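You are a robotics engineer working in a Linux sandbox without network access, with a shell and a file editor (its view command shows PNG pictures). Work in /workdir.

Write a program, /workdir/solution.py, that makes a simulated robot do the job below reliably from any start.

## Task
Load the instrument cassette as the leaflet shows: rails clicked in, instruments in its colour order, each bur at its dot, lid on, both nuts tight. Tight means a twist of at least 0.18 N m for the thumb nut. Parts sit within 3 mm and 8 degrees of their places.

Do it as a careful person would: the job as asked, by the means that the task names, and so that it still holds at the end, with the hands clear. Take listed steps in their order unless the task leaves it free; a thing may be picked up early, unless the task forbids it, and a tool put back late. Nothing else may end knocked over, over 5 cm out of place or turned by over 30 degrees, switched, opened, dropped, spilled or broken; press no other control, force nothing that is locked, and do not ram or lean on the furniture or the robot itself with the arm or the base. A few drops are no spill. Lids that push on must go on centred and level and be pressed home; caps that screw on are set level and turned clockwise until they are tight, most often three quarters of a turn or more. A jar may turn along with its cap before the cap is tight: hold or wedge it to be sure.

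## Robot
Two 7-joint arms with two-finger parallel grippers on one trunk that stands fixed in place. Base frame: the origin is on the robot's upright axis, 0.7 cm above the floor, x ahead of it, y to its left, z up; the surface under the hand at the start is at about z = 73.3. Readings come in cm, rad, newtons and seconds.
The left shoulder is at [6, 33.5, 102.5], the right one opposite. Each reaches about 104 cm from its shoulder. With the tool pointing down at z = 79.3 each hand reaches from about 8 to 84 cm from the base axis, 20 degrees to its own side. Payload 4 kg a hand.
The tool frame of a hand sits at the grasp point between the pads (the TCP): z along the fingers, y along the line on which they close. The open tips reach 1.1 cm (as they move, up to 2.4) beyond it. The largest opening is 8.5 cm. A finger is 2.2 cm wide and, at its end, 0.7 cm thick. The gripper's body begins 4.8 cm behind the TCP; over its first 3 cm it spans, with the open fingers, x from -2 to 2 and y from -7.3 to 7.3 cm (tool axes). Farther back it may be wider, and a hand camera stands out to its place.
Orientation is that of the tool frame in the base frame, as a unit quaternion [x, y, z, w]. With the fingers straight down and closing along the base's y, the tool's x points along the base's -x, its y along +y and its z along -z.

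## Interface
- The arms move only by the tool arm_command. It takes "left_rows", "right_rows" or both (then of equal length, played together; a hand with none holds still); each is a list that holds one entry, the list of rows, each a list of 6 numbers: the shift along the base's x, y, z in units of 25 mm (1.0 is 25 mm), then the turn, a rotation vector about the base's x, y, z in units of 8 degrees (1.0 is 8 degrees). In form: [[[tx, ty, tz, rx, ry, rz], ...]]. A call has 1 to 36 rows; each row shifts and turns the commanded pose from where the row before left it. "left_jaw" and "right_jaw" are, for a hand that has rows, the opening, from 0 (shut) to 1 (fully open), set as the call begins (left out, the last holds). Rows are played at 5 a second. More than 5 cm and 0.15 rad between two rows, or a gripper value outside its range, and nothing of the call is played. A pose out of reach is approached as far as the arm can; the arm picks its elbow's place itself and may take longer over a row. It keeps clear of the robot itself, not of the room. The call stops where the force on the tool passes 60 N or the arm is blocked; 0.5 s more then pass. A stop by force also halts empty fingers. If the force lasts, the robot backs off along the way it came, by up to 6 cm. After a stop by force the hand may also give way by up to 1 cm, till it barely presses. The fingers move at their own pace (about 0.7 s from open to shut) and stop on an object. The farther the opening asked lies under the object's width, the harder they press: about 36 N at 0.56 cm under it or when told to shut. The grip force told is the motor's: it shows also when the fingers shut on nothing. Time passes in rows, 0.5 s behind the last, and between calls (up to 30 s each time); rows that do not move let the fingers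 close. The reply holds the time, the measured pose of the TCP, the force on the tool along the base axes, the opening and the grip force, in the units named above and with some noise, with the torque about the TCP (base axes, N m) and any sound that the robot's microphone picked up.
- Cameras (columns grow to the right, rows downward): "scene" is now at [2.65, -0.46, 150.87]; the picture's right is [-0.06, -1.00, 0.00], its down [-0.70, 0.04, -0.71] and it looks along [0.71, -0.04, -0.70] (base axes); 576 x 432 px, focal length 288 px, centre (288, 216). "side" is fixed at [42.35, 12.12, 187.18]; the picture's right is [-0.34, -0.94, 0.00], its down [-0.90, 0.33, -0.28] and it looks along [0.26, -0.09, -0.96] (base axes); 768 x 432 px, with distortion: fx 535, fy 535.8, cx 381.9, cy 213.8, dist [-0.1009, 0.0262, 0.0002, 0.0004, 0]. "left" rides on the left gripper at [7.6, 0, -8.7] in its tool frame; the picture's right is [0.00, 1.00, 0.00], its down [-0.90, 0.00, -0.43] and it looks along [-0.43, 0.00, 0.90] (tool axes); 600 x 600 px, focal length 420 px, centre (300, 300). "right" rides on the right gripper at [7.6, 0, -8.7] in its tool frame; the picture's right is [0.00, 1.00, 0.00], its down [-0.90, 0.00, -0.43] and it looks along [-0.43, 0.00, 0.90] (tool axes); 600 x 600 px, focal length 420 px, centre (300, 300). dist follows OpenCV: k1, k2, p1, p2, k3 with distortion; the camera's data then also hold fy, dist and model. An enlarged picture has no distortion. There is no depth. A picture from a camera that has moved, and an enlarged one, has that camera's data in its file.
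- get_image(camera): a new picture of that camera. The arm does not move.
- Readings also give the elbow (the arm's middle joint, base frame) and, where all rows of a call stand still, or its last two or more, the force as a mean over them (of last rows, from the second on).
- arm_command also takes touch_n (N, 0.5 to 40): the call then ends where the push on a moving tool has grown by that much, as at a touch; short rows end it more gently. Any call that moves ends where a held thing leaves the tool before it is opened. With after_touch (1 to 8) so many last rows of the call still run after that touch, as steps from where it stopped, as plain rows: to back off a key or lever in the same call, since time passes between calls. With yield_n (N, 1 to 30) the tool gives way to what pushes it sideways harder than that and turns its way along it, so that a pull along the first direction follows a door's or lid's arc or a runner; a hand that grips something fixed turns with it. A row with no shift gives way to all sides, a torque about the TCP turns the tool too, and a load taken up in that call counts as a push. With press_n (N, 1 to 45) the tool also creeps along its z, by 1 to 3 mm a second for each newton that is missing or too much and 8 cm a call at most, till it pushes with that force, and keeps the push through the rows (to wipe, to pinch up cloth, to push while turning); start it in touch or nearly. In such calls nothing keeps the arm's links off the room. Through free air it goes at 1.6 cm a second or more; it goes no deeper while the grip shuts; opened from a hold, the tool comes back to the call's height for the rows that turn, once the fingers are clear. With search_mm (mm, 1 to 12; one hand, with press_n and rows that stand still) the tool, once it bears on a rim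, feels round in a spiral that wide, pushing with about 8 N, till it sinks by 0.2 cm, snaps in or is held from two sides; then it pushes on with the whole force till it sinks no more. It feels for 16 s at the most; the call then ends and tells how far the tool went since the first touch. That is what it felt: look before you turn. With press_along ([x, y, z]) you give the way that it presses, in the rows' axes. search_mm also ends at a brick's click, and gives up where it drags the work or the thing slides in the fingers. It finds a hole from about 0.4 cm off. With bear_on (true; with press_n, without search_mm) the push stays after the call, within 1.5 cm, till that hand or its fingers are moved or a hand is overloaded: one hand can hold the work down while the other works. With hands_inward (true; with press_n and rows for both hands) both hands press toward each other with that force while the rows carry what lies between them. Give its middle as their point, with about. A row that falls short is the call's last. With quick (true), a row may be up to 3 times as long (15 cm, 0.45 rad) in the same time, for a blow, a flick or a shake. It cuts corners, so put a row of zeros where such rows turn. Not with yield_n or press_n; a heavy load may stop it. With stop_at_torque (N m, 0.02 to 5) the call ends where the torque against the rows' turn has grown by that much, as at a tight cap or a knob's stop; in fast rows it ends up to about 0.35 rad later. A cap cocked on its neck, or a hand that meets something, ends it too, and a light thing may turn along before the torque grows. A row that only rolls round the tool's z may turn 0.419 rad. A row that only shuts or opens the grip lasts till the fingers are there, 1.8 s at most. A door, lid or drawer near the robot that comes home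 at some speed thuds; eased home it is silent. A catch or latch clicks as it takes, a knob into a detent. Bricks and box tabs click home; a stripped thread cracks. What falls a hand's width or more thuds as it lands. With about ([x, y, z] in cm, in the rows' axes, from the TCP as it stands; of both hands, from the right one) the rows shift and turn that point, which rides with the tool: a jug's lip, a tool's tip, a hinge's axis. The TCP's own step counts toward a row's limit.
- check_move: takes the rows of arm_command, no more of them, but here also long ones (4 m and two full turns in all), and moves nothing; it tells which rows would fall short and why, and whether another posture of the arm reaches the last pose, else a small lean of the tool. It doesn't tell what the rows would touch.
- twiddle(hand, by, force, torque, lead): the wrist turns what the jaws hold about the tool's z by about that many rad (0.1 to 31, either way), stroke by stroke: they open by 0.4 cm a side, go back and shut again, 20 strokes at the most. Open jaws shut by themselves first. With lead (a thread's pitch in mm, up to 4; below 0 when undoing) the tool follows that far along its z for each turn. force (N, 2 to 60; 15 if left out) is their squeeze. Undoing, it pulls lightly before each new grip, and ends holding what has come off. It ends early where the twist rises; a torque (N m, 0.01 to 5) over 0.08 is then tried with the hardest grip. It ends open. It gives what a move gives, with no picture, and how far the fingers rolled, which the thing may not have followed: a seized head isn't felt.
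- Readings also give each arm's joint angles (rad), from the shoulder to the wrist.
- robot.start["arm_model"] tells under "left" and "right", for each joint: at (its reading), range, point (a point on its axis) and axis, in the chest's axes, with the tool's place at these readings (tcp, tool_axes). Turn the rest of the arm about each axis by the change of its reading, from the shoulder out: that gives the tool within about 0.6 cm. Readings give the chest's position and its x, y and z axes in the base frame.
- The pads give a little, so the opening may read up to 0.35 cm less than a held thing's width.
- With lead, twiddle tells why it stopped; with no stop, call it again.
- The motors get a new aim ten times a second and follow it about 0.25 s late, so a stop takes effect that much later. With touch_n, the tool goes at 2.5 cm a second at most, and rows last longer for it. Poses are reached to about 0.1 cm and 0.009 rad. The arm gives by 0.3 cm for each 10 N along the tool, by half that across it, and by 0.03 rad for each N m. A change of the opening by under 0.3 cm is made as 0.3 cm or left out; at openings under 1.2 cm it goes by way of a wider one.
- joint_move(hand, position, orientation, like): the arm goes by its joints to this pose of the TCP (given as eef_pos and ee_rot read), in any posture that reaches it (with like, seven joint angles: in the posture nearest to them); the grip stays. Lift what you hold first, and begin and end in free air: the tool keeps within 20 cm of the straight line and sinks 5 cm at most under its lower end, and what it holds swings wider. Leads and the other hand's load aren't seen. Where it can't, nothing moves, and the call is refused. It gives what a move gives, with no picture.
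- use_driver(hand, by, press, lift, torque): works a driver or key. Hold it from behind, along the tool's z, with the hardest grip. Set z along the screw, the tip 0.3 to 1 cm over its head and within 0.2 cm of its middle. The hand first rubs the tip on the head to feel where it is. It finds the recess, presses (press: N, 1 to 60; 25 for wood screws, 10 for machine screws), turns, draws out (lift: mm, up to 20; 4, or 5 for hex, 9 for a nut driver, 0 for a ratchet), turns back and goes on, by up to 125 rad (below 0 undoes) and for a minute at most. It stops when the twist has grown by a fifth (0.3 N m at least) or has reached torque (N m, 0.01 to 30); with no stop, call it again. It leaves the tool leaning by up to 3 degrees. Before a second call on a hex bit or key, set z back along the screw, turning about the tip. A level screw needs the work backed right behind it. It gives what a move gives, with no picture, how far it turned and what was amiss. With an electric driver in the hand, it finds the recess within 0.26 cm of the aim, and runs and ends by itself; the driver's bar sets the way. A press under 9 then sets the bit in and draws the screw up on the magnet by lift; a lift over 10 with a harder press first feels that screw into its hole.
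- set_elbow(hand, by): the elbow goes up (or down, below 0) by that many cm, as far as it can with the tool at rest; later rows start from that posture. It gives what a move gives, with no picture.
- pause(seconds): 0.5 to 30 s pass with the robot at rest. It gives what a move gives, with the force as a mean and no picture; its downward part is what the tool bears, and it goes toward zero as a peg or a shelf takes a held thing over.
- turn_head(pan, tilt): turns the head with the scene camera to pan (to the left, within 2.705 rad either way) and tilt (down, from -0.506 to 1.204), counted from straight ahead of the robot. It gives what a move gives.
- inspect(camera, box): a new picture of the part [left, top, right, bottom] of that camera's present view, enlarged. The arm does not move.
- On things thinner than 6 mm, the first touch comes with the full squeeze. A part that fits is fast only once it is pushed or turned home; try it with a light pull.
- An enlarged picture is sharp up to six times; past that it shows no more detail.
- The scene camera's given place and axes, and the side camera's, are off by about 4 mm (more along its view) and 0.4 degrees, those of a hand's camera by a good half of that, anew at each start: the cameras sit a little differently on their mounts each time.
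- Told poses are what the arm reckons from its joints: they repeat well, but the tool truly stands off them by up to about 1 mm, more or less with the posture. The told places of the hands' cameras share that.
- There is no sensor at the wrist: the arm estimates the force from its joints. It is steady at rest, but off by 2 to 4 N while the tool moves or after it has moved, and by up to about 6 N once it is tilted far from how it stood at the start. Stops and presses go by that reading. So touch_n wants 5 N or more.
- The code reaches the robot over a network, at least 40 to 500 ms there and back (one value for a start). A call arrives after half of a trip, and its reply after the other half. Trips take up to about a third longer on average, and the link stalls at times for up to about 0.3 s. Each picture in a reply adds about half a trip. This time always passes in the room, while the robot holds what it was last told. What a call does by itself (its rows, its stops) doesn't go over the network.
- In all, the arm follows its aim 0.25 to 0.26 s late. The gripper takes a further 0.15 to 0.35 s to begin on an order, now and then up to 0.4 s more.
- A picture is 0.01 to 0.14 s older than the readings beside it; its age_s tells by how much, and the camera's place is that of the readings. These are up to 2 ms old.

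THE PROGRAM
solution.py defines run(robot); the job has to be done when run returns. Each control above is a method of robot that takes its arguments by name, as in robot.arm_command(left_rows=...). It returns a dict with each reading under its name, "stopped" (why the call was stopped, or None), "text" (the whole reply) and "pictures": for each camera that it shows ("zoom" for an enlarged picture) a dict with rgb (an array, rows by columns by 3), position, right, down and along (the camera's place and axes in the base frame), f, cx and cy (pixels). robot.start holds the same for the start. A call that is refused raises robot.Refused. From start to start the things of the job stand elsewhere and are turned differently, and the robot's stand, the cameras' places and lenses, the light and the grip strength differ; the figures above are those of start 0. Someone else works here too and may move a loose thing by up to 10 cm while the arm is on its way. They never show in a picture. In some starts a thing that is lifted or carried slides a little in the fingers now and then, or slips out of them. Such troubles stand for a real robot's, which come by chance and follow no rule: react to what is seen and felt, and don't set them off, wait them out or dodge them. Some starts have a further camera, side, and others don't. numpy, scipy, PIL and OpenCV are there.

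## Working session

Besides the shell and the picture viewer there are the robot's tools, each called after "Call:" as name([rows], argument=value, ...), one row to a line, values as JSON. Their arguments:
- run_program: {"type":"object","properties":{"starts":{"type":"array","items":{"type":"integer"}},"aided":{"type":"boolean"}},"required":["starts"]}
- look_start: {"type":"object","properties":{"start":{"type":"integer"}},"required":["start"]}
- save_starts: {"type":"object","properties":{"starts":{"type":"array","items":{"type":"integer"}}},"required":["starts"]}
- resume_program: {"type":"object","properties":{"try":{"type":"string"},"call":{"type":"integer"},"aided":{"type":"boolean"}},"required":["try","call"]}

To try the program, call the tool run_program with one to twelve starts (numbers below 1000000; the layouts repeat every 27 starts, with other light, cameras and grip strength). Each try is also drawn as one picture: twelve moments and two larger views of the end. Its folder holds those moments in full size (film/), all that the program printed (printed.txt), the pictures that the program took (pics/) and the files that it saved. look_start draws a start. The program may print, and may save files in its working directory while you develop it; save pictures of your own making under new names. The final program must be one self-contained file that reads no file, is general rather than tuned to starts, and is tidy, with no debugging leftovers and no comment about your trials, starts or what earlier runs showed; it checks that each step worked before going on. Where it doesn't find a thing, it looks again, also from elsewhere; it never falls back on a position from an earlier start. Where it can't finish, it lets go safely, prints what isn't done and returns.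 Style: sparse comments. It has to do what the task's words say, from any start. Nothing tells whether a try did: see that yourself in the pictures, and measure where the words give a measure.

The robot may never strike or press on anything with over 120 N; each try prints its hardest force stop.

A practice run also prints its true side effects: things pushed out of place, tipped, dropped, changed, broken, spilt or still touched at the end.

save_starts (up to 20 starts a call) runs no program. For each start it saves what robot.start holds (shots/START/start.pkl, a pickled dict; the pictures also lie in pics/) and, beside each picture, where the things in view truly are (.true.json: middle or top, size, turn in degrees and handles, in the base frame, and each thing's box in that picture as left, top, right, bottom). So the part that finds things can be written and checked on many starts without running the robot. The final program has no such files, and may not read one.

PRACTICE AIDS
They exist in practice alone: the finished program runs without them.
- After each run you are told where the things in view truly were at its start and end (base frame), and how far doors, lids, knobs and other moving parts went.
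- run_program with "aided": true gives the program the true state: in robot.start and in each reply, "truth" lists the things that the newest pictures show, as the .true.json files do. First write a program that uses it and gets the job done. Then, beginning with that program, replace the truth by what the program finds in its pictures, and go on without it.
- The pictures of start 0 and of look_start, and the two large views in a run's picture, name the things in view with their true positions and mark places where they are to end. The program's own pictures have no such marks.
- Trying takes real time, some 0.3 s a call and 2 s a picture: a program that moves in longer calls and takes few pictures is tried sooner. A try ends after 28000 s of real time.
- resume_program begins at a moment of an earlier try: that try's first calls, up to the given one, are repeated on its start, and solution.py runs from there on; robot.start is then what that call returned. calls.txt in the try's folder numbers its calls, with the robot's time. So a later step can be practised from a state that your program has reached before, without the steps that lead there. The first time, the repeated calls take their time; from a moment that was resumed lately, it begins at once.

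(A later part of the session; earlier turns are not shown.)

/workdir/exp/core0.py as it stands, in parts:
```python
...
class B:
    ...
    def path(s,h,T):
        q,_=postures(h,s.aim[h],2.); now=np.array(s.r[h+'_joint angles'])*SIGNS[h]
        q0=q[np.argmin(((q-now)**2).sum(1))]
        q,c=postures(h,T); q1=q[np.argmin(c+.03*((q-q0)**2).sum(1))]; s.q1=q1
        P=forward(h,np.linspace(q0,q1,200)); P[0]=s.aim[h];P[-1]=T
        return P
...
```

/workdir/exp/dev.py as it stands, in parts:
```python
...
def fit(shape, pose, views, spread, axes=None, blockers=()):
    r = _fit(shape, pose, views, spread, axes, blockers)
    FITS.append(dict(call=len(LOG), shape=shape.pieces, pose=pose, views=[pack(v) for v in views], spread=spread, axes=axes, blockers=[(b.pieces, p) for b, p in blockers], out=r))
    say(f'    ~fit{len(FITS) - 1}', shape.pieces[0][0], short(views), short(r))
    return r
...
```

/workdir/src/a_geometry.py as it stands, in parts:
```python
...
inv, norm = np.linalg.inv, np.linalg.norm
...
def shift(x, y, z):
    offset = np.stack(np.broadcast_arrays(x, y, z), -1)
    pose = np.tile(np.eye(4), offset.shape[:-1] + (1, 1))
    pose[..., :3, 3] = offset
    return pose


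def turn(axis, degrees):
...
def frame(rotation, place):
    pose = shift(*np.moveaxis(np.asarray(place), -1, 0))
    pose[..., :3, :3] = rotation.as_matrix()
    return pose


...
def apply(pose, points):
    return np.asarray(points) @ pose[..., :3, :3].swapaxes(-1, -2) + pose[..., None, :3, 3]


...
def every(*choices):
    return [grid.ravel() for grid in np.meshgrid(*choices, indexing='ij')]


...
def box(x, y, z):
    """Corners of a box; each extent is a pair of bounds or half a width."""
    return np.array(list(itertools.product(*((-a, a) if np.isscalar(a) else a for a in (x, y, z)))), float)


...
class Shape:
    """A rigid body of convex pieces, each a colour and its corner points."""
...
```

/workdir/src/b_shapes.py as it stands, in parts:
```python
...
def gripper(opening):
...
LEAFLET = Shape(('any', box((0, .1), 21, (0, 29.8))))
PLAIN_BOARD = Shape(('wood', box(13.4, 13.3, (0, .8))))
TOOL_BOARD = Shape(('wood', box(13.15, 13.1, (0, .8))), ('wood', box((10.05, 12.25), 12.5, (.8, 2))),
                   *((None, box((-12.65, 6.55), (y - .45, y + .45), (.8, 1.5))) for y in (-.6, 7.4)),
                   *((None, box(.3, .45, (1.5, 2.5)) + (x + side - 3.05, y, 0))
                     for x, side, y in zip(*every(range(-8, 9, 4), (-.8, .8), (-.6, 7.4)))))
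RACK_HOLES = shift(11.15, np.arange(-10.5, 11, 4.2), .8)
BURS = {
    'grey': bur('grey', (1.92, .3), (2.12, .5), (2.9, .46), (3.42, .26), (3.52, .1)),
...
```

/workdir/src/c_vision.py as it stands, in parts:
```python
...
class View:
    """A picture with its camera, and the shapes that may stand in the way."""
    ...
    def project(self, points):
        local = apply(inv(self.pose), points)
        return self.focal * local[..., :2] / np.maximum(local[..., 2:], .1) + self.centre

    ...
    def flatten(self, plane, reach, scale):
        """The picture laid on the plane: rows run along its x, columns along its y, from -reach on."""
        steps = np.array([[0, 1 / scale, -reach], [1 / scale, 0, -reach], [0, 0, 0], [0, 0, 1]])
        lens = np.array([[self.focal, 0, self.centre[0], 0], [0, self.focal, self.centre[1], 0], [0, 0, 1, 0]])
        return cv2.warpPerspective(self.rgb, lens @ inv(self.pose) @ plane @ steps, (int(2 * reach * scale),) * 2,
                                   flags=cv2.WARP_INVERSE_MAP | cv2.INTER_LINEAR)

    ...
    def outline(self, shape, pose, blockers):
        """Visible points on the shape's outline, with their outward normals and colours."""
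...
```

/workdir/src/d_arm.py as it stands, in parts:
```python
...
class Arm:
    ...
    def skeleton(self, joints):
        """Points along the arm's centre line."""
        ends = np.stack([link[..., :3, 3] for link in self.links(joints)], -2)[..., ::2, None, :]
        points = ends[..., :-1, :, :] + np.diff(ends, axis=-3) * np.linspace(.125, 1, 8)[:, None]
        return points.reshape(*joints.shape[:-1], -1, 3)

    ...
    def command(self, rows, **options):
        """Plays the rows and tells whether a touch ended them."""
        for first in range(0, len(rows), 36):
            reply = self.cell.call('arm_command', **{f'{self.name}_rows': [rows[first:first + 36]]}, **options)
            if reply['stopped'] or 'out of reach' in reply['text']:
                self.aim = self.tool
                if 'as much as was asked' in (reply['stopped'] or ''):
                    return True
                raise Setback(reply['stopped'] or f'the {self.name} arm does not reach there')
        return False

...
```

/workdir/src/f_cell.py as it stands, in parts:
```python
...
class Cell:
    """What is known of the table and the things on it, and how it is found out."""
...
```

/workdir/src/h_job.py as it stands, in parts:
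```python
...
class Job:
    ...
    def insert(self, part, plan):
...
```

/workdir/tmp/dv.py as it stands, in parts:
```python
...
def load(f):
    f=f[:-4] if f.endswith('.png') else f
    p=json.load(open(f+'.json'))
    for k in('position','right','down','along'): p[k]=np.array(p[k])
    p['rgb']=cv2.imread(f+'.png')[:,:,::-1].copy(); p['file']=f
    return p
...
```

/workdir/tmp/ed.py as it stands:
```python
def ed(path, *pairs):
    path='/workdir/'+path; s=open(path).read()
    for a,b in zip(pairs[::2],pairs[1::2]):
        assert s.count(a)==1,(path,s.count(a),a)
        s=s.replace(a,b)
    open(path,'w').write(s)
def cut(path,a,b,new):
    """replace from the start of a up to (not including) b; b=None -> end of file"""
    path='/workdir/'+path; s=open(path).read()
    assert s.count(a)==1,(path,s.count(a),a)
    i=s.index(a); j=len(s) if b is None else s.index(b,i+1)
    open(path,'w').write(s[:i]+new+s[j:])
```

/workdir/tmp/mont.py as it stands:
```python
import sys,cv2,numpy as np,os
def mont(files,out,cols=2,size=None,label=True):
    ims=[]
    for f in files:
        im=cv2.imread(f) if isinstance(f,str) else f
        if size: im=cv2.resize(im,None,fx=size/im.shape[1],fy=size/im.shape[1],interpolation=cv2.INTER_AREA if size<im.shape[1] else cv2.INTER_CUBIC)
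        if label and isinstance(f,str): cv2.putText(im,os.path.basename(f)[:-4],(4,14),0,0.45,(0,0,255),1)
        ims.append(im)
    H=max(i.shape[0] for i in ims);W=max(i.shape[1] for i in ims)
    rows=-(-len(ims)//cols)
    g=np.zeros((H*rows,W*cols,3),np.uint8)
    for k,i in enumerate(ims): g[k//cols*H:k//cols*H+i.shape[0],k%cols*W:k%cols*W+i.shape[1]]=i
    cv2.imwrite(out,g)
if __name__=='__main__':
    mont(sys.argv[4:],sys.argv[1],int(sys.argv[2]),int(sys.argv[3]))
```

```bash
cd /workdir && cat > tmp/rv.py <<'EOF'
# helpers on a run's recorded fits:  R=Run('011_start1'); R.view(id); R.show([fit numbers]); R.truth(call)
import sys,pickle,glob,os,json,time
sys.path.insert(0,'/workdir/tmp')
from dv import load,mont,stack
for f in sorted(glob.glob('/workdir/src/[a-z]_*.py')): exec(open(f).read())
np.set_printoptions(precision=2, suppress=True, linewidth=200)
import warnings; warnings.filterwarnings('ignore', 'Gimbal')
def vec(T): return None if T is None else np.r_[T[:3,3],Rotation.from_matrix(T[:3,:3]).as_euler('xyz',degrees=True)].round(2)
def draw(view,items,blockers=(),crop=None,zoom=.6,dot=1):
    im=np.uint8(np.clip(view.rgb*180,0,255))[:,:,::-1].copy()
    for (shape,pose),col in zip(items,[(0,0,255),(0,255,0),(255,0,0)]*20):
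        X,n,c=view.outline(shape,pose,blockers)
        for u in view.project(X): cv2.circle(im,tuple(np.int32(u.round())),dot,col,-1)
    if crop:
        shape,pose=items[0]; u=view.project(apply(pose,shape.points)); c=(u.max(0)+u.min(0))/2; r=min(np.ptp(u,axis=0).max()*zoom+10,max(im.shape)/2)
        im=cv2.resize(cv2.getRectSubPix(im,(int(2*r),)*2,tuple(map(float,c))),(crop,crop),interpolation=cv2.INTER_AREA)
    return im
NAMES={'grey bur':'tapered bur','gold bur':'diamond bur','white bur':'ceramic bur','brown bur':'coarse sanding bur','pink bur':'fine sanding bur','black bur':'polishing bur','lid':'cassette lid','bur block':'bur block','red instrument':'blunt probe','yellow instrument':'small curette','green instrument':'groove file','purple instrument':'edge lifter','orange instrument':'packing spatula'}
def unpack(bl): return [(Shape(*p),T) for p,T in bl]
class Run:
    def __init__(s,name):
        s.dir=f'/workdir/runs/{name}'; s.L=pickle.load(open(s.dir+'/log.pkl','rb')); s.F=pickle.load(open(s.dir+'/fits.pkl','rb'))
        s.calls=[l for l in s.L if l[1] in('inspect','get_image')]
        fs=sorted(glob.glob(s.dir+'/pics/*.png'),key=lambda f:int(os.path.basename(f).split('_')[0]))
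        s.files=fs[len(fs)-len(s.calls):]
        s.meta={}
        for f in s.F:
            for v in f['views']: s.meta.setdefault(v['id'],v)
    def view(s,i):
        m=i if isinstance(i,dict) else s.meta.get(i)
        if m is None:
            cam=s.calls[i][2]['camera']; j=min((j for j in s.meta if s.calls[j][2]['camera']==cam and j>4),key=lambda j:j)
            js=[j for j in s.meta if s.calls[j][2]['camera']==cam]; j=js[min(3,len(js)-1)]
            v0=View(load(s.files[j]),s.meta[j]['white']); v=View(load(s.files[i]),s.meta[j]['white'])
            v.pose=v.pose@inv(v0.pose)@s.meta[j]['pose']; st=s.calls[i][4]
            v.blockers=[(gripper(st[h+'_gripper_width']),frame(Rotation.from_quat(st[h+'_ee_rot']),st[h+'_eef_pos'])) for h in('left','right')]
            return v
        v=View(load(s.files[m['id']]),m['white'],unpack(m['blockers'])); v.pose=m['pose']; return v
    def args(s,n):
        f=s.F[n]; return dict(shape=Shape(*f['shape']),pose=f['pose'],views=[s.view(v) for v in f['views']],spread=f['spread'],axes=f['axes'],blockers=unpack(f['blockers']))
    def ims(s,n,size=400,zoom=.6,start=True):
        a=s.args(n); return [draw(v,[(a['shape'],s.F[n]['out'][0])]+[(a['shape'],a['pose'])]*start,a['blockers'],size,zoom) for v in a['views']]
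    def raw(s,i,size=400): return cv2.resize(cv2.imread(s.files[i]),(size,size),interpolation=cv2.INTER_AREA)
    def truth(s,call=10**9):
        T={}
        for l in s.L:
            if l[0]>call: break
            N={}
            if l[1] in('inspect','get_image'):
                for x in l[4].get('truth') or []: N.setdefault(x['name'],[]).append(x)
            T.update(N)
        return T
EOF
cat > tmp/a1.py <<'EOF'
exec(open('/workdir/tmp/rv.py').read())
ims=[]
for s,n in((1,47),(7,55),(9,47)):
    R=Run(f'011_start{s}'); B=R.F[n]['out'][0]
    full=Shape(*[('any',p) for _,p in TOOL_BOARD.pieces])
    v=R.view(9); im=draw(v,[(Shape(('any',p)),B) for _,p in TOOL_BOARD.pieces],crop=600,dot=0); ims.append(im)
    T=R.truth(40)
    for k,x in T.items():
        if 'bur' in k or 'board' in k or 'tray' in k or 'rack' in k:
            for t in x: print(s,k,apply(inv(B),[t['centre']])[0],t.get('size'),t.get('yaw'))
mont(ims,'/workdir/tmp/m.png',3)
EOF
python3 tmp/a1.py
```

```text
1 tapered bur [9.89 6.28 1.3 ] [1.0, 1.0, 3.5] -166.0
1 diamond bur [ 11.65 -10.87   2.5 ] [1.0, 1.0, 3.5] -92.0
1 ceramic bur [15.51 -3.44  0.3 ] [1.0, 1.0, 3.5] 33.0
1 coarse sanding bur [11.74  1.74  2.6 ] [1.3, 1.3, 3.6] -92.0
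1 fine sanding bur [11.76 10.14  2.5 ] [1.1, 1.1, 3.5] -92.0
1 polishing bur [11.67 -2.47  2.6 ] [1.0, 1.0, 3.6] -92.0
1 bur block [  0.37 -14.74   1.4 ] [13.4, 2.2, 1.5] 148.0
7 tapered bur [11.59  6.07  2.34] [1.0, 1.0, 3.5] -93.0
7 diamond bur [ 11.79 -14.66   0.24] [1.0, 1.0, 3.5] -108.0
7 ceramic bur [11.58 -6.56  2.34] [1.0, 1.0, 3.5] -93.0
7 coarse sanding bur [7.36 6.31 1.24] [1.3, 1.3, 3.6] -2.0
7 fine sanding bur [12.03 14.92  0.34] [1.1, 1.1, 3.5] -105.0
7 polishing bur [11.62 -2.35  2.34] [1.0, 1.0, 3.6] -93.0
7 bur block [ -1.86 -12.81   1.34] [13.4, 2.2, 1.5] -14.0
7 cassette right board [ 0.36 -0.25  0.74] [26.8, 27.0, 2.0] -93.0
9 tapered bur [8.38 7.54 1.11] [1.0, 1.0, 3.5] 24.0
9 diamond bur [ 13.86 -14.02   1.11] [1.0, 1.0, 3.5] 180.0
9 ceramic bur [ 5.72 -8.74  1.01] [1.0, 1.0, 3.5] 42.0
9 coarse sanding bur [11.64  1.72  2.41] [1.3, 1.3, 3.6] -92.0
9 fine sanding bur [ 8.98 11.26  1.21] [1.1, 1.1, 3.5] -35.0
9 polishing bur [6.83 1.99 1.11] [1.0, 1.0, 3.6] 17.0
9 bur block [ -2.73 -10.67   1.41] [13.4, 2.2, 1.5] -2.0
```

View /workdir/tmp/m.png

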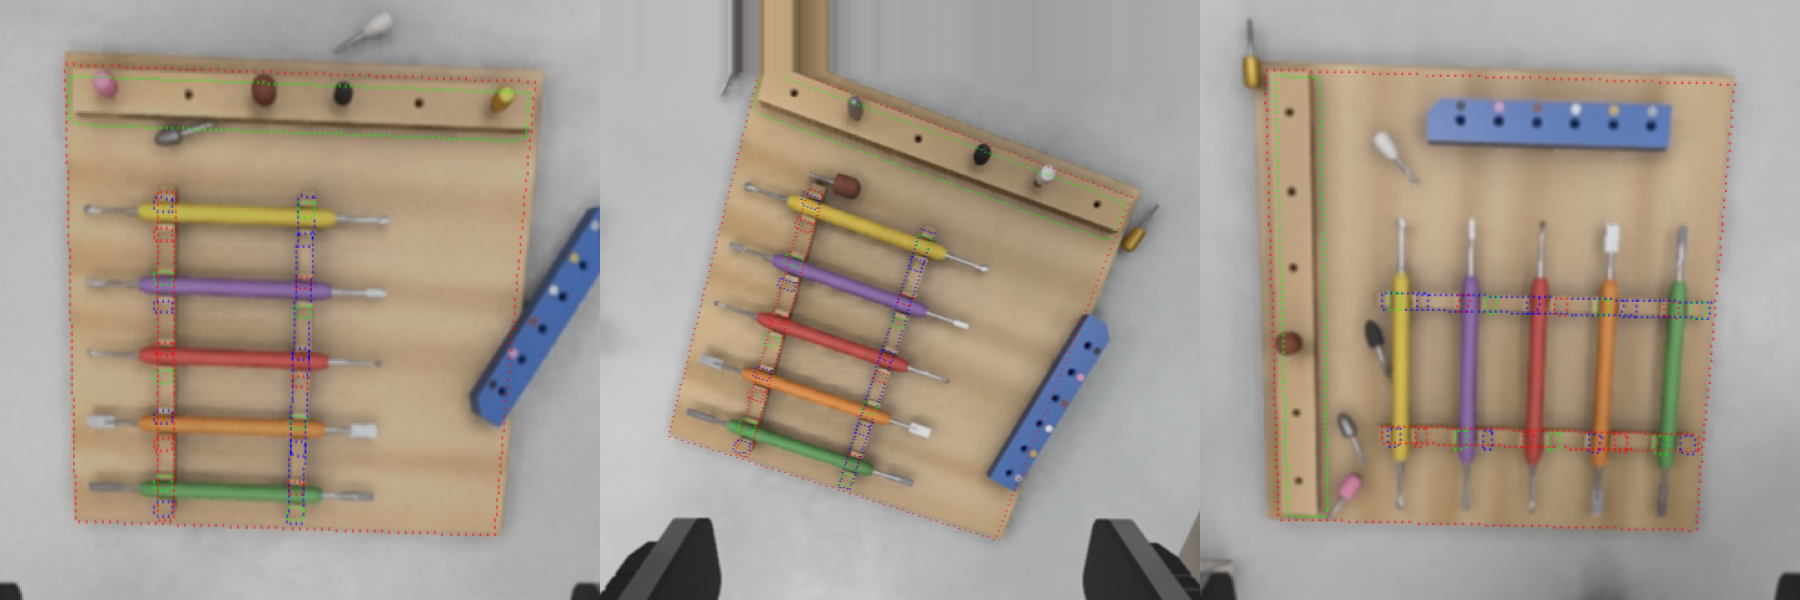

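```bash
cd /workdir && cat tmp/truth.py; cat > tmp/a2.py <<'EOF'
exec(open('/workdir/tmp/rv.py').read())
from truth import truth
for s in range(27):
    T={t['name']:t for t in truth(s)}
    b=T.get('cassette right board'); l=T.get('cassette left board')
    if s==0: print(list(T)); print(b)
    if b is None: print(s,'none', l and l['size']); continue
    B=shift(*b['centre'][:2],b['foot_top_z'][0])@turn('z',b['yaw']+90)
    print(s,b['size'],l and l['size'],' '.join(f"{k[:3]}({p[0]:.1f},{p[1]:.1f},{p[2]:.1f})" for k in T if k.endswith(' bur') for p in [apply(inv(B),[T[k]['centre']])[0]]))
EOF
python3 tmp/a2.py
```

```text
import json,glob,sys
def truth(s):
    out={}
    for f in sorted(glob.glob(f'/workdir/shots/{s}/pics/*.true.json')):
        for t in json.load(open(f))['things']:
            out[(t['name'],tuple(t['centre']))]=t
    return sorted(out.values(),key=lambda t:t['name'])
if __name__=='__main__':
    for s in range(29):
        T=truth(s)
        def f(n): return ' '.join(f"{t['centre']}y{t['yaw']:.0f}t{t['tilt']}".replace(' ','') for t in T if t['name']==n)
        print(s,len(T),'cas',f('instrument cassette'),'lid',f('cassette lid'),'blk',f('bur block'),'rail',f('silicone rail'))
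    from collections import Counter
    c=Counter((t['name'],tuple(t['size'])) for s in range(27) for t in truth(s))
    for k,v in sorted(c.items()): print(k,v)
['blunt probe', 'bur block', 'cassette lid', 'ceramic bur', 'coarse sanding bur', 'diamond bur', 'edge lifter', 'fine sanding bur', 'groove file', 'instrument cassette', 'packing spatula', 'polishing bur', 'silicone rail', 'small curette', 'tapered bur']
None
0 none None
1 none None
2 none None
3 none None
4 none None
5 none None
6 none None
7 none None
8 none None
9 none None
10 none None
11 none None
12 none None
13 none None
14 none None
15 none None
16 none None
17 none None
18 none None
19 none None
20 none None
21 none None
22 none None
23 none None
24 none None
25 none None
26 none None
```

```bash
cd /workdir && cat > tmp/a2.py <<'EOF'
import pickle,glob
for f in sorted(glob.glob('runs/0*/log.pkl')):
    L=pickle.load(open(f,'rb')); seen={}
    for l in L:
        for t in l[4].get('truth') or []:
            if 'board' in t['name'] or 'nut' in t['name'] or 'leaf' in t['name']: seen.setdefault(t['name'],(l[0],t['centre'],t['size'],t['yaw']))
    s={k[9:]:v for k,v in seen.items() if 'board' in k}
    if s: print(f[5:-8],s)
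EOF
python3 tmp/a2.py | cut -c1-200 | head -30; ls runs | tr '\n' ' '
```

```text
008_start26 {'right board': (26, [63.6, -33.4, 75.5], [26.8, 27.0, 2.0], -94.0)}
010_start7 {'left board': (12, [73.4, 39.5, 75.4], [26.8, 27.0, 1.8], -93.0), 'right board': (15, [68.5, -27.4, 75.5], [26.8, 27.0, 2.0], -93.0)}
011_start7 {'right board': (12, [68.5, -27.4, 75.5], [26.8, 27.0, 2.0], -93.0)}
003_start0 004_start1 004_start100 004_start2 004_start27 004_start3 004_start5000 004_start7 004_start77777 005_start0 006_start2 007_start9 008_start0 008_start14 008_start18 008_start2 008_start22 008_start26 009_start0 009_start1 009_start15 009_start2 010_start0 010_start1 010_start7 011_start1 011_start7 011_start9 
```

```bash
cd /workdir && cat > tmp/a3.py <<'EOF'
exec(open('/workdir/tmp/rv.py').read())
PL=Shape(('wood', box(13.4, 13.5, (0, .8))))
ims=[]
for s,n in((1,47),(7,55),(9,47)):
    R=Run(f'011_start{s}'); B=R.F[n]['out'][0]@shift(.3,-.3,0); v=R.view(9)
    B[2,3]={1:73.3,7:74.5,9:73.8}[s]
    B,q=fit(PL,B,[v],(.3,.3,.1,0,0,1)); print(vec(B),q)
    T=R.truth(40)
    print([ (k[:4],apply(inv(B),[x[0]['centre']])[0]) for k,x in T.items() if k.endswith(' bur')], T['instrument cassette'][0]['foot_top_z'])
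    if s==9: continue
    sc=28
    f=np.uint8(np.clip(R.view(9).flatten(B@shift(0,0,2),15,sc)*180,0,255))[:,:,::-1].copy()
    for k in range(-14,15):
        for j in range(-14,15): cv2.circle(f,((k+15)*sc,(j+15)*sc),1+(k%5==0 and j%5==0),(255,0,0),-1)
    ims.append(f)
mont(ims,'/workdir/tmp/m.png',2)
EOF
python3 tmp/a3.py
```

```text
[ 62.77 -24.19  73.4    0.     0.    -2.1 ] 0.82417417
[('tape', array([9.49, 6.65, 1.2 ])), ('diam', array([ 11.32, -10.5 ,   2.4 ])), ('cera', array([15.15, -3.05,  0.2 ])), ('coar', array([11.36,  2.11,  2.5 ])), ('fine', array([11.35, 10.52,  2.4 ])), ('poli', array([11.31, -2.09,  2.5 ]))] [73.3, 76.9]
[ 68.35 -27.38  74.36   0.     0.    -3.66] 0.8709305
[('tape', array([11.37,  6.32,  2.74])), ('diam', array([ 11.6 , -14.41,   0.64])), ('cera', array([11.38, -6.3 ,  2.74])), ('coar', array([7.15, 6.55, 1.64])), ('fine', array([11.81, 15.17,  0.74])), ('poli', array([11.41, -2.09,  2.74]))] [74.5, 78.1]
[ 60.84 -35.91  73.94   0.     0.    -1.62] 0.90019494
[('tape', array([8.04, 7.84, 1.06])), ('diam', array([ 13.55, -13.72,   1.06])), ('cera', array([ 5.4 , -8.44,  0.96])), ('coar', array([11.31,  2.03,  2.36])), ('fine', array([ 8.64, 11.55,  1.16])), ('poli', array([6.5 , 2.29, 1.06]))] [73.7, 77.3]
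```

View /workdir/tmp/m.png

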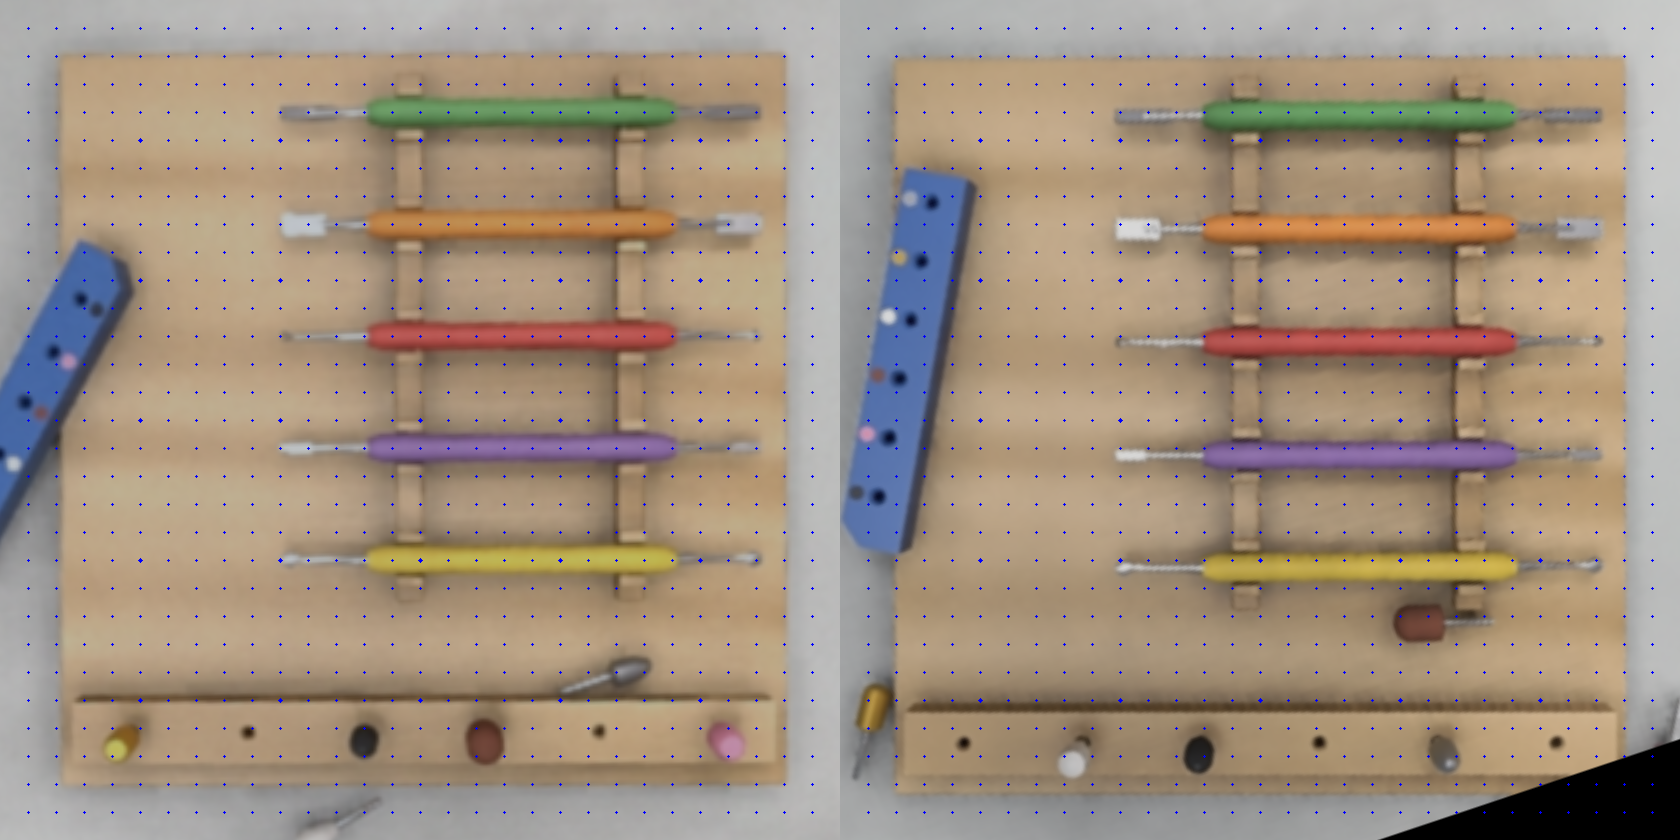

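```bash
cd /workdir && python3 - <<'EOF'
import sys; sys.path.insert(0,'tmp')
from ed import *
cut('src/b_shapes.py','PLAIN_BOARD =','BURS = {','''PLAIN_BOARD = Shape(('wood', box(13.4, 13.5, (0, .8))))
TOOL_BOARD = Shape(*PLAIN_BOARD.pieces, ('wood', box((10.28, 12.5), 12.65, (.8, 2))),
                   *((None, box((-12.4, 6.4), (y - .45, y + .45), (.8, 1.5))) for y in (-.5, 7.5)),
                   *((None, box(.25, .45, (1.5, 2.5)) + (x + side, y, 0))
                     for x, side, y in zip(*every(range(-11, 6, 4), (-.8, .8), (-.5, 7.5)))))
RACK_HOLES = shift(11.38, np.arange(-10.5, 11, 4.2), .8)
''')
EOF
cat tmp/fake.py; python3 -c "
import sys; sys.path.insert(0,'tmp')
from truth import truth
for t in truth(9):
    if 'bur' in t['name']: print(t)
" | head -3
```

```text
# smoke test of planning with truth poses
import os,sys,pickle,time;os.chdir('/workdir/tmp');sys.path.insert(0,'.')
from truth import truth
exec(open('../solution.py').read())
def make(s):
    class R: start=pickle.load(open(f'../shots/{s}/start.pkl','rb'))
    c=Cell(R);T={}
    for t in truth(s): T.setdefault(t['name'],[]).append(t)
    def P(t,dy=90): return shift(*t['centre'][:2],t['foot_top_z'][0])@turn('z',t['yaw']+dy)
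    c.cassette.pose=P(T['instrument cassette'][0]);z=c.table=c.cassette.pose[2,3]
    c.lid.pose=P(T['cassette lid'][0]);c.lid.pose[2,3]=z+.8;c.boards[0].pose=c.lid.pose@shift(-5.3,0,-.8)
    c.boards[1].pose=P(T['blunt probe'][0])@shift(3.05,-3.4,0);c.boards[1].pose[2,3]=z
    c.leaflet.pose=shift(*c.cassette.pose[:3,3]+(23,3,0))@turn('y',30)
    for p,x in zip(c.instruments,(0,-4,8,-8,4)): p.pose=c.boards[1].pose@shift(x-3.05,3.4,2)@turn('z',90)
    for p,x in zip(c.nuts,(-11.2,-16.2)): p.pose=c.lid.pose@shift(x,-9.9,0)
    for p,t in zip(c.rails,T['silicone rail']): p.pose=shift(*t['centre'])@turn('z',t['yaw']+90)@turn('x',90*(t['tilt']>40))@shift(0,0,-.9)
    t=T['bur block'][0];c.block.pose=shift(*t['centre'])@turn('z',t['yaw']+180)@shift(0,0,-.75)
    for p,n in zip(c.burs,('tapered','diamond','ceramic','coarse sanding','fine sanding','polishing')):
        t=T[n+' bur'][0];p.pose=shift(*t['centre'])@turn('z',np.random.uniform(0,360))@turn('y',t['tilt'])@shift(0,0,-1.75)
    for p in c.instruments: p.seat=shift(-1.69+NOTCH_PITCH*(2-['orange','purple','green','yellow','red'].index(p.colour)),0,FLOOR+1.15)@turn('z',90)
    for p,x in zip(c.burs,BLOCK_HOLES): p.seat=c.block.seat@shift(x,0,.3)
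    return c
if __name__=='__main__':
  for s in range(27):
    c=make(s);out=[];t0=time.time()
    for p in c.parts:
        pl=Planner(c,p);d=pl.direct(p.pose)
        if d: out.append(f'{d.arm.name[0]}{d.cost:.1f}')
        else:
            d=pl.staged(p.pose);out.append(f'S{d.cost:.0f}' if d else 'XX')
        p.pose=c.cassette.pose@p.seat
    print(s,*[f'{o:5}' for o in out],round(time.time()-t0))
{'name': 'bur block', 'centre': [57.5, -46.2, 75.3], 'size': [13.4, 2.2, 1.5], 'yaw': -2.0, 'tilt': 0, 'foot_top_z': [74.5, 76.0], 'box': [253, 132, 286, 175]}
{'name': 'ceramic bur', 'centre': [66.0, -44.5, 74.9], 'size': [1.0, 1.0, 3.5], 'yaw': 42.0, 'tilt': 83, 'foot_top_z': [74.1, 75.7], 'box': [252, 180, 264, 184]}
{'name': 'coarse sanding bur', 'centre': [72.2, -34.2, 76.3], 'size': [1.3, 1.3, 3.6], 'yaw': -92.0, 'tilt': 0, 'foot_top_z': [74.5, 78.1], 'box': [270, 214, 276, 219]}
```

```bash
cd /workdir && sed -n 1345,1380p runs/011_start1/out.txt | sed 's/  */ /g' | cut -c1-200; echo; sed -n 1060,1100p runs/011_start9/out.txt | sed 's/  */ /g' | cut -c1-200
```

```text
 > secure black bur right
 > check black bur right
 > views_of black bur right
 ~fit548 blue [V362] [<66.84 11.26 73.75 |-0.0 -0.0 101.8>,0.95]
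 ~fit549 blue [V364] [<66.81 11.11 73.80 |0.0 0.1 101.8>,0.98]
 < views_of [V363,V365] 3.5s
 ~fit550 black [V363,V365] [<67.80 6.43 74.06 |2.3 -2.7 176.7>,0.95]
 > offset black bur
 < offset [0.06,0.04,3.55] 0.0s
 < check 0.04 3.6s
 < secure True 3.6s
 < load True 57.9s
 > load lid
 > examine lid
 #783 1386s l rows=10 jaw=1.00 [ 66.13 43.01 105.43] F [0.8 0.9 0.7] w 8.51 0.0 
 grid551 V366 <70.67 40.27 74.07 |-0.1 0.0 -2.6> d<-0.01 -0.06 0.37 |-0.1 0.0 0.0>
 < examine True 3.6s
 > offset lid
 < offset [31.32,-0.86,14.39] 0.0s
 > best
 < best Plan(left c0.0 w1.4 g<0.00 0.00 6.00 |180.0 0.0 0.0> t<70.67 40.28 80.07 |179.9 0.0 -2.6> to<61.08 10.46 80.95 |180.0 0.0 11.8>) 0.0s
 > post_watcher left lid
 #785 1390s r rows=16 jaw=1.00 [39.87 5.85 97.97] F [ 0.3 -2.7 0.8] w 8.51 0.0 
 > take lid
 #786 1393s l rows=9 jaw=0.41 [70.69 40.32 82.5 ] F [1.2 1.2 2.6] w 3.47 0.0 
 grid552 V367 <70.74 40.31 74.07 |-0.1 0.1 -2.5> d<0.07 0.04 -0.00 |-0.0 0.0 0.0>
 #788 1395s l rows=5 jaw=0.35 [70.72 40.31 81.57] F [1.2 1.2 2.2] w 2.99 0.1 
 #789 1397s l rows=7 touch_n=8 [70.79 40.32 81.47] F [0.6 1.4 1. ] w 2.99 0.1 stopped in row 4 (left hand): the force on the tool changed by as much as was asked; the commanded pose now lies on the ro
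 !! Setback the fingers met something on the way to the lid
 !! Setback the fingers met something on the way to the lid
 > free_hands
 #790 1398s l rows=3 jaw=0.40 [70.79 40.32 81.47] F [0.8 1.4 0.6] w 3.4 0.2 
 #791 1400s l rows=4 [70.78 40.31 83.55] F [-0.1 -0.5 -0.1] w 3.4 0.1 
 #792 1403s l rows=12 jaw=1.00 [55.87 9.12 93.02] F [ 1.5 -0.3 0.2] w 8.51 0.0 
 grid553 V368 <61.17 10.33 73.35 |0.0 0.1 11.8> d<0.06 -0.15 0.10 |0.0 0.1 -0.0>
 > load lid

 > secure black bur right
 > check black bur right
 > views_of black bur right
 ~fit398 blue [V197] [<59.48 -5.25 74.42 |0.1 0.1 87.6>,1.00]
 ~fit399 blue [V199] [<59.51 -5.24 74.35 |0.0 -0.1 87.8>,0.93]
 < views_of [V198,V200] 3.9s
 ~fit400 black [V198,V200] [<59.28 -10.05 74.68 |0.1 -0.9 42.4>,0.93]
 > offset black bur
 < offset [0.02,-0.05,0.91] 0.0s
 < check -0.05 3.9s
 < secure True 3.9s
 < load True 55.0s
 > load lid
 > examine lid
 #477 754s l rows=9 jaw=1.00 [ 62.39 22.55 105.93] F [ 0.9 -1.1 -1. ] w 8.53 0.1 
 grid401 V201 <67.08 25.21 74.54 |-0.1 -0.1 -3.3> d<-0.00 -0.06 0.28 |-0.1 -0.1 0.0>
 < examine True 3.4s
 > offset lid
 < offset [32.68,-1.06,0.89] 0.0s
 > best
 < best Plan(left c0.0 w1.4 g<0.00 -0.00 6.00 |180.0 0.0 0.0> t<67.07 25.21 80.54 |179.9 -0.1 -3.3> to<53.70 -4.60 81.63 |180.0 0.0 -2.4>) 0.0s
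 > post_watcher left lid
 #479 760s r rows=23 jaw=1.00 [28.81 -1.59 91.09] F [-0.7 0.6 1.4] w 8.53 0.1 right hand out of reach, approached as far as the arm can: row 20 (row 20: the arm would meet the robot's body; short by 1
 !! Setback the right arm does not reach there
 !! Setback the right arm does not reach there
 > free_hands
 #480 764s l rows=12 [ 38. 47.94 100.42] F [0.6 0. 0.6] w 8.53 0.0 
 #481 768s r rows=18 jaw=1.00 [53.75 0.7 93.69] F [0.8 0.5 0.7] w 8.53 0.2 
 grid402 V202 <53.65 -4.43 73.87 |0.3 0.1 -2.6> d<-0.06 0.17 -0.06 |0.3 0.1 -0.2>
 > load lid
 > examine lid
 #483 771s l rows=11 jaw=1.00 [ 61.94 26.58 105.9 ] F [-0.3 -0.7 -1.3] w 8.53 0.0 
 grid403 V203 <67.08 25.25 74.55 |-0.0 -0.0 -3.3> d<-0.01 -0.06 0.28 |-0.0 -0.0 -3.3>
 < examine True 3.6s
 > offset lid
 < offset [32.58,-1.01,0.75] 0.0s
 > best
 < best Plan(left c0.0 w1.4 g<-0.00 0.00 6.00 |180.0 0.0 0.0> t<67.07 25.26 80.55 |180.0 -0.0 -3.3> to<53.65 -4.43 81.57 |180.0 0.0 -2.6>) 0.0s
 > post_watcher left lid
 #485 776s r rows=18 jaw=1.00 [29.03 -0.56 92.48] F [-0.8 1.4 1. ] w 8.53 0.0 right hand out of reach, approached as far as the arm can: row 15 (row 15: the arm would meet the robot's body; short by 0
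 !! Setback the right arm does not reach there
```

```bash
cd /workdir && cat > tmp/a4.py <<'EOF'
exec(open('/workdir/tmp/rv.py').read())
class Rb: start=pickle.load(open('/workdir/shots/0/start.pkl','rb'))
c=Cell(Rb); ok=[]
for f in sorted(glob.glob('/workdir/runs/0*/log.pkl')):
    if f[14:17]<'008': continue
    for l in pickle.load(open(f,'rb')):
        if l[1]!='arm_command': continue
        c.readings=l[4]; a=c.arms['right_rows' in l[2]]
        S=a.skeleton(a.joints)[8:]; i=norm(S[:,:2],axis=1).argmin()
        t=l[4].get('text','')
        if 'out of reach' in t: print(f[14:-8],l[0],S[i],i,round(norm(S[i,:2]),1),t[t.index('can:')+5:][:110].split('\n')[0])
        else: ok.append((norm(S[i,:2]),*S[i],i))
print(np.array(sorted(ok))[:12])
EOF
python3 tmp/a4.py
```

```text
009_start0 175 [ 29.52  -4.6  115.97] 3 29.9 row 3 (row 3: the arm would meet the other arm; short by 0.4 cm and 0.035 rad)
009_start0 177 [ 29.47  -4.67 115.89] 3 29.8 row 1 (row 1: the arm would meet the other arm; short by 1.0 cm and 0.0 rad)
009_start1 43 [ 33.82   6.93 122.83] 0 34.5 row 21 (row 21: the arm would meet the other arm; short by 0.3 cm and 0.017 rad)
009_start1 47 [ 23.62  -2.14 120.6 ] 5 23.7 row 1 (row 1: the arm would meet the other arm; short by 0.6 cm and 0.0 rad)
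009_start2 168 [ 19.6   31.6  141.22] 0 37.2 row 2 (row 2: the arm would meet the other arm; short by 0.6 cm and 0.0 rad)
009_start2 170 [ 19.67  31.59 141.19] 0 37.2 row 1 (row 1: the arm would meet the other arm; short by 1.0 cm and 0.0 rad)
010_start7 259 [ 27.46   6.76 111.08] 0 28.3 row 15 (row 15: joint 4 at its end (1 is at the shoulder); short by 3.0 cm and 0.0 rad)
010_start7 261 [ 27.5    6.82 110.72] 0 28.3 row 1 (row 1: joint 4 at its end (1 is at the shoulder); short by 0.4 cm and 0.0 rad)
010_start7 263 [ 27.51   6.83 110.68] 0 28.3 row 2 (row 2: joint 4 at its end (1 is at the shoulder); short by 2.9 cm and 0.0 rad)
010_start7 265 [ 27.52   6.83 110.62] 0 28.4 row 2 (row 2: joint 4 at its end (1 is at the shoulder); short by 2.9 cm and 0.0 rad)
010_start7 267 [ 27.48   6.79 110.94] 0 28.3 row 2 (row 2: joint 4 at its end (1 is at the shoulder); short by 3.0 cm and 0.0 rad)
010_start7 269 [ 27.51   6.82 110.73] 0 28.3 row 2 (row 2: joint 4 at its end (1 is at the shoulder); short by 3.0 cm and 0.0 rad)
010_start7 271 [ 27.57   6.77 110.78] 0 28.4 row 2 (row 2: joint 4 at its end (1 is at the shoulder); short by 2.9 cm and 0.0 rad)
010_start7 273 [ 27.55   6.74 110.97] 0 28.4 row 2 (row 2: joint 4 at its end (1 is at the shoulder); short by 2.9 cm and 0.0 rad)
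010_start7 275 [ 27.52   6.83 110.62] 0 28.4 row 2 (row 2: joint 4 at its end (1 is at the shoulder); short by 3.0 cm and 0.0 rad)
010_start7 277 [ 27.5    6.81 110.81] 0 28.3 row 2 (row 2: joint 4 at its end (1 is at the shoulder); short by 3.0 cm and 0.0 rad)
010_start7 279 [ 27.57   6.75 110.87] 0 28.4 row 1 (row 1: joint 4 at its end (1 is at the shoulder); short by 0.3 cm and 0.0 rad)
010_start7 281 [ 27.51   6.82 110.69] 0 28.3 row 2 (row 2: joint 4 at its end (1 is at the shoulder); short by 3.0 cm and 0.0 rad)
010_start7 283 [ 27.56   6.74 110.94] 0 28.4 row 2 (row 2: joint 4 at its end (1 is at the shoulder); short by 2.9 cm and 0.0 rad)
010_start7 285 [ 27.5    6.81 110.8 ] 0 28.3 row 2 (row 2: joint 4 at its end (1 is at the shoulder); short by 3.0 cm and 0.0 rad)
010_start7 287 [ 27.52   6.83 110.62] 0 28.4 row 2 (row 2: joint 4 at its end (1 is at the shoulder); short by 2.9 cm and 0.0 rad)
010_start7 289 [ 27.52   6.83 110.62] 0 28.4 row 2 (row 2: joint 4 at its end (1 is at the shoulder); short by 2.9 cm and 0.0 rad)
010_start7 291 [ 27.52   6.83 110.62] 0 28.4 row 2 (row 2: joint 4 at its end (1 is at the shoulder); short by 2.9 cm and 0.0 rad)
010_start7 293 [ 27.52   6.83 110.62] 0 28.4 row 2 (row 2: joint 4 at its end (1 is at the shoulder); short by 2.9 cm and 0.0 rad)
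010_start7 295 [ 27.52   6.83 110.62] 0 28.4 row 2 (row 2: joint 4 at its end (1 is at the shoulder); short by 2.9 cm and 0.0 rad)
010_start7 297 [ 27.52   6.84 110.6 ] 0 28.4 row 2 (row 2: joint 4 at its end (1 is at the shoulder); short by 2.9 cm and 0.0 rad)
010_start7 299 [ 27.51   6.82 110.71] 0 28.3 row 2 (row 2: joint 4 at its end (1 is at the shoulder); short by 3.0 cm and 0.0 rad)
010_start7 301 [ 27.51   6.83 110.68] 0 28.3 row 2 (row 2: joint 4 at its end (1 is at the shoulder); short by 2.9 cm and 0.0 rad)
010_start7 303 [ 27.57   6.75 110.87] 0 28.4 row 2 (row 2: joint 4 at its end (1 is at the shoulder); short by 3.0 cm and 0.0 rad)
010_start7 305 [ 27.51   6.82 110.7 ] 0 28.3 row 2 (row 2: joint 4 at its end (1 is at the shoulder); short by 2.9 cm and 0.0 rad)
010_start7 307 [ 27.44   6.88 110.62] 0 28.3 row 2 (row 2: joint 4 at its end (1 is at the shoulder); short by 2.9 cm and 0.0 rad)
010_start7 309 [ 27.51   6.82 110.72] 0 28.3 row 2 (row 2: joint 4 at its end (1 is at the shoulder); short by 2.9 cm and 0.0 rad)
010_start7 311 [ 27.51   6.83 110.68] 0 28.3 row 2 (row 2: joint 4 at its end (1 is at the shoulder); short by 2.9 cm and 0.0 rad)
010_start7 313 [ 27.56   6.74 110.95] 0 28.4 row 2 (row 2: joint 4 at its end (1 is at the shoulder); short by 3.0 cm and 0.0 rad)
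010_start7 315 [ 27.51   6.83 110.67] 0 28.3 row 2 (row 2: joint 4 at its end (1 is at the shoulder); short by 2.9 cm and 0.0 rad)
010_start7 317 [ 27.56   6.74 110.96] 0 28.4 row 2 (row 2: joint 4 at its end (1 is at the shoulder); short by 3.0 cm and 0.0 rad)
010_start7 319 [ 27.58   6.77 110.77] 0 28.4 row 2 (row 2: joint 4 at its end (1 is at the shoulder); short by 2.9 cm and 0.0 rad)
010_start7 321 [ 27.51   6.68 111.31] 0 28.3 row 2 (row 2: joint 4 at its end (1 is at the shoulder); short by 3.0 cm and 0.0 rad)
010_start7 323 [ 27.56   6.74 110.97] 0 28.4 row 2 (row 2: joint 4 at its end (1 is at the shoulder); short by 2.9 cm and 0.0 rad)
010_start7 325 [ 27.51   6.82 110.7 ] 0 28.3 row 2 (row 2: joint 4 at its end (1 is at the shoulder); short by 2.9 cm and 0.0 rad)
010_start7 327 [ 27.51   6.82 110.68] 0 28.3 row 2 (row 2: joint 4 at its end (1 is at the shoulder); short by 2.4 cm and 0.0 rad)
010_start7 329 [ 27.56   6.71 111.08] 0 28.4 row 2 (row 2: joint 4 at its end (1 is at the shoulder); short by 3.0 cm and 0.0 rad)
010_start7 331 [ 27.51   6.81 110.73] 0 28.3 row 1 (row 1: joint 4 at its end (1 is at the shoulder); short by 0.4 cm and 0.0 rad)
010_start7 333 [ 27.47   6.75 111.13] 0 28.3 row 2 (row 2: joint 4 at its end (1 is at the shoulder); short by 2.9 cm and 0.0 rad)
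011_start7 83 [ 50.66  33.96 111.7 ] 0 61.0 row 14 (row 14: joint 6 at its end (1 is at the shoulder); short by 0.3 cm and 0.035 rad)
011_start7 96 [ 50.79  36.31 110.88] 0 62.4 row 2 (row 2: joint 6 at its end (1 is at the shoulder); short by 1.0 cm and 0.0 rad)
011_start9 479 [  2.3    1.03 112.15] 5 2.5 row 20 (row 20: the arm would meet the robot's body; short by 1.9 cm and 0.087 rad)
011_start9 485 [  2.61   0.95 115.9 ] 4 2.8 row 15 (row 15: the arm would meet the robot's body; short by 0.7 cm and 0.07 rad)
011_start9 490 [  2.91   1.82 112.18] 5 3.4 row 17 (row 17: the arm would meet the robot's body; short by 1.2 cm and 0.052 rad)
011_start9 495 [  2.73   1.82 112.1 ] 5 3.3 row 17 (row 17: the arm would meet the robot's body; short by 1.2 cm and 0.052 rad)
[[  3.14   2.88  -1.26 119.63   3.  ]
 [  4.62   4.62   0.06 102.59   7.  ]
 [  5.47   5.01  -2.18 127.54   0.  ]
 [  5.51   5.44  -0.93 127.13   0.  ]
 [  5.74   4.28   3.82 129.29   0.  ]
 [  5.86   5.85   0.14  99.12   7.  ]
 [  6.     6.    -0.05  99.11   7.  ]
 [  6.09   5.42   2.77 113.37   6.  ]
 [  6.27   3.54  -5.18 127.85   1.  ]
 [  7.04   6.51   2.68 110.39   7.  ]
 [  8.66   8.54   1.44 127.1    0.  ]
 [  9.12   9.09  -0.78 102.57   7.  ]]
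```

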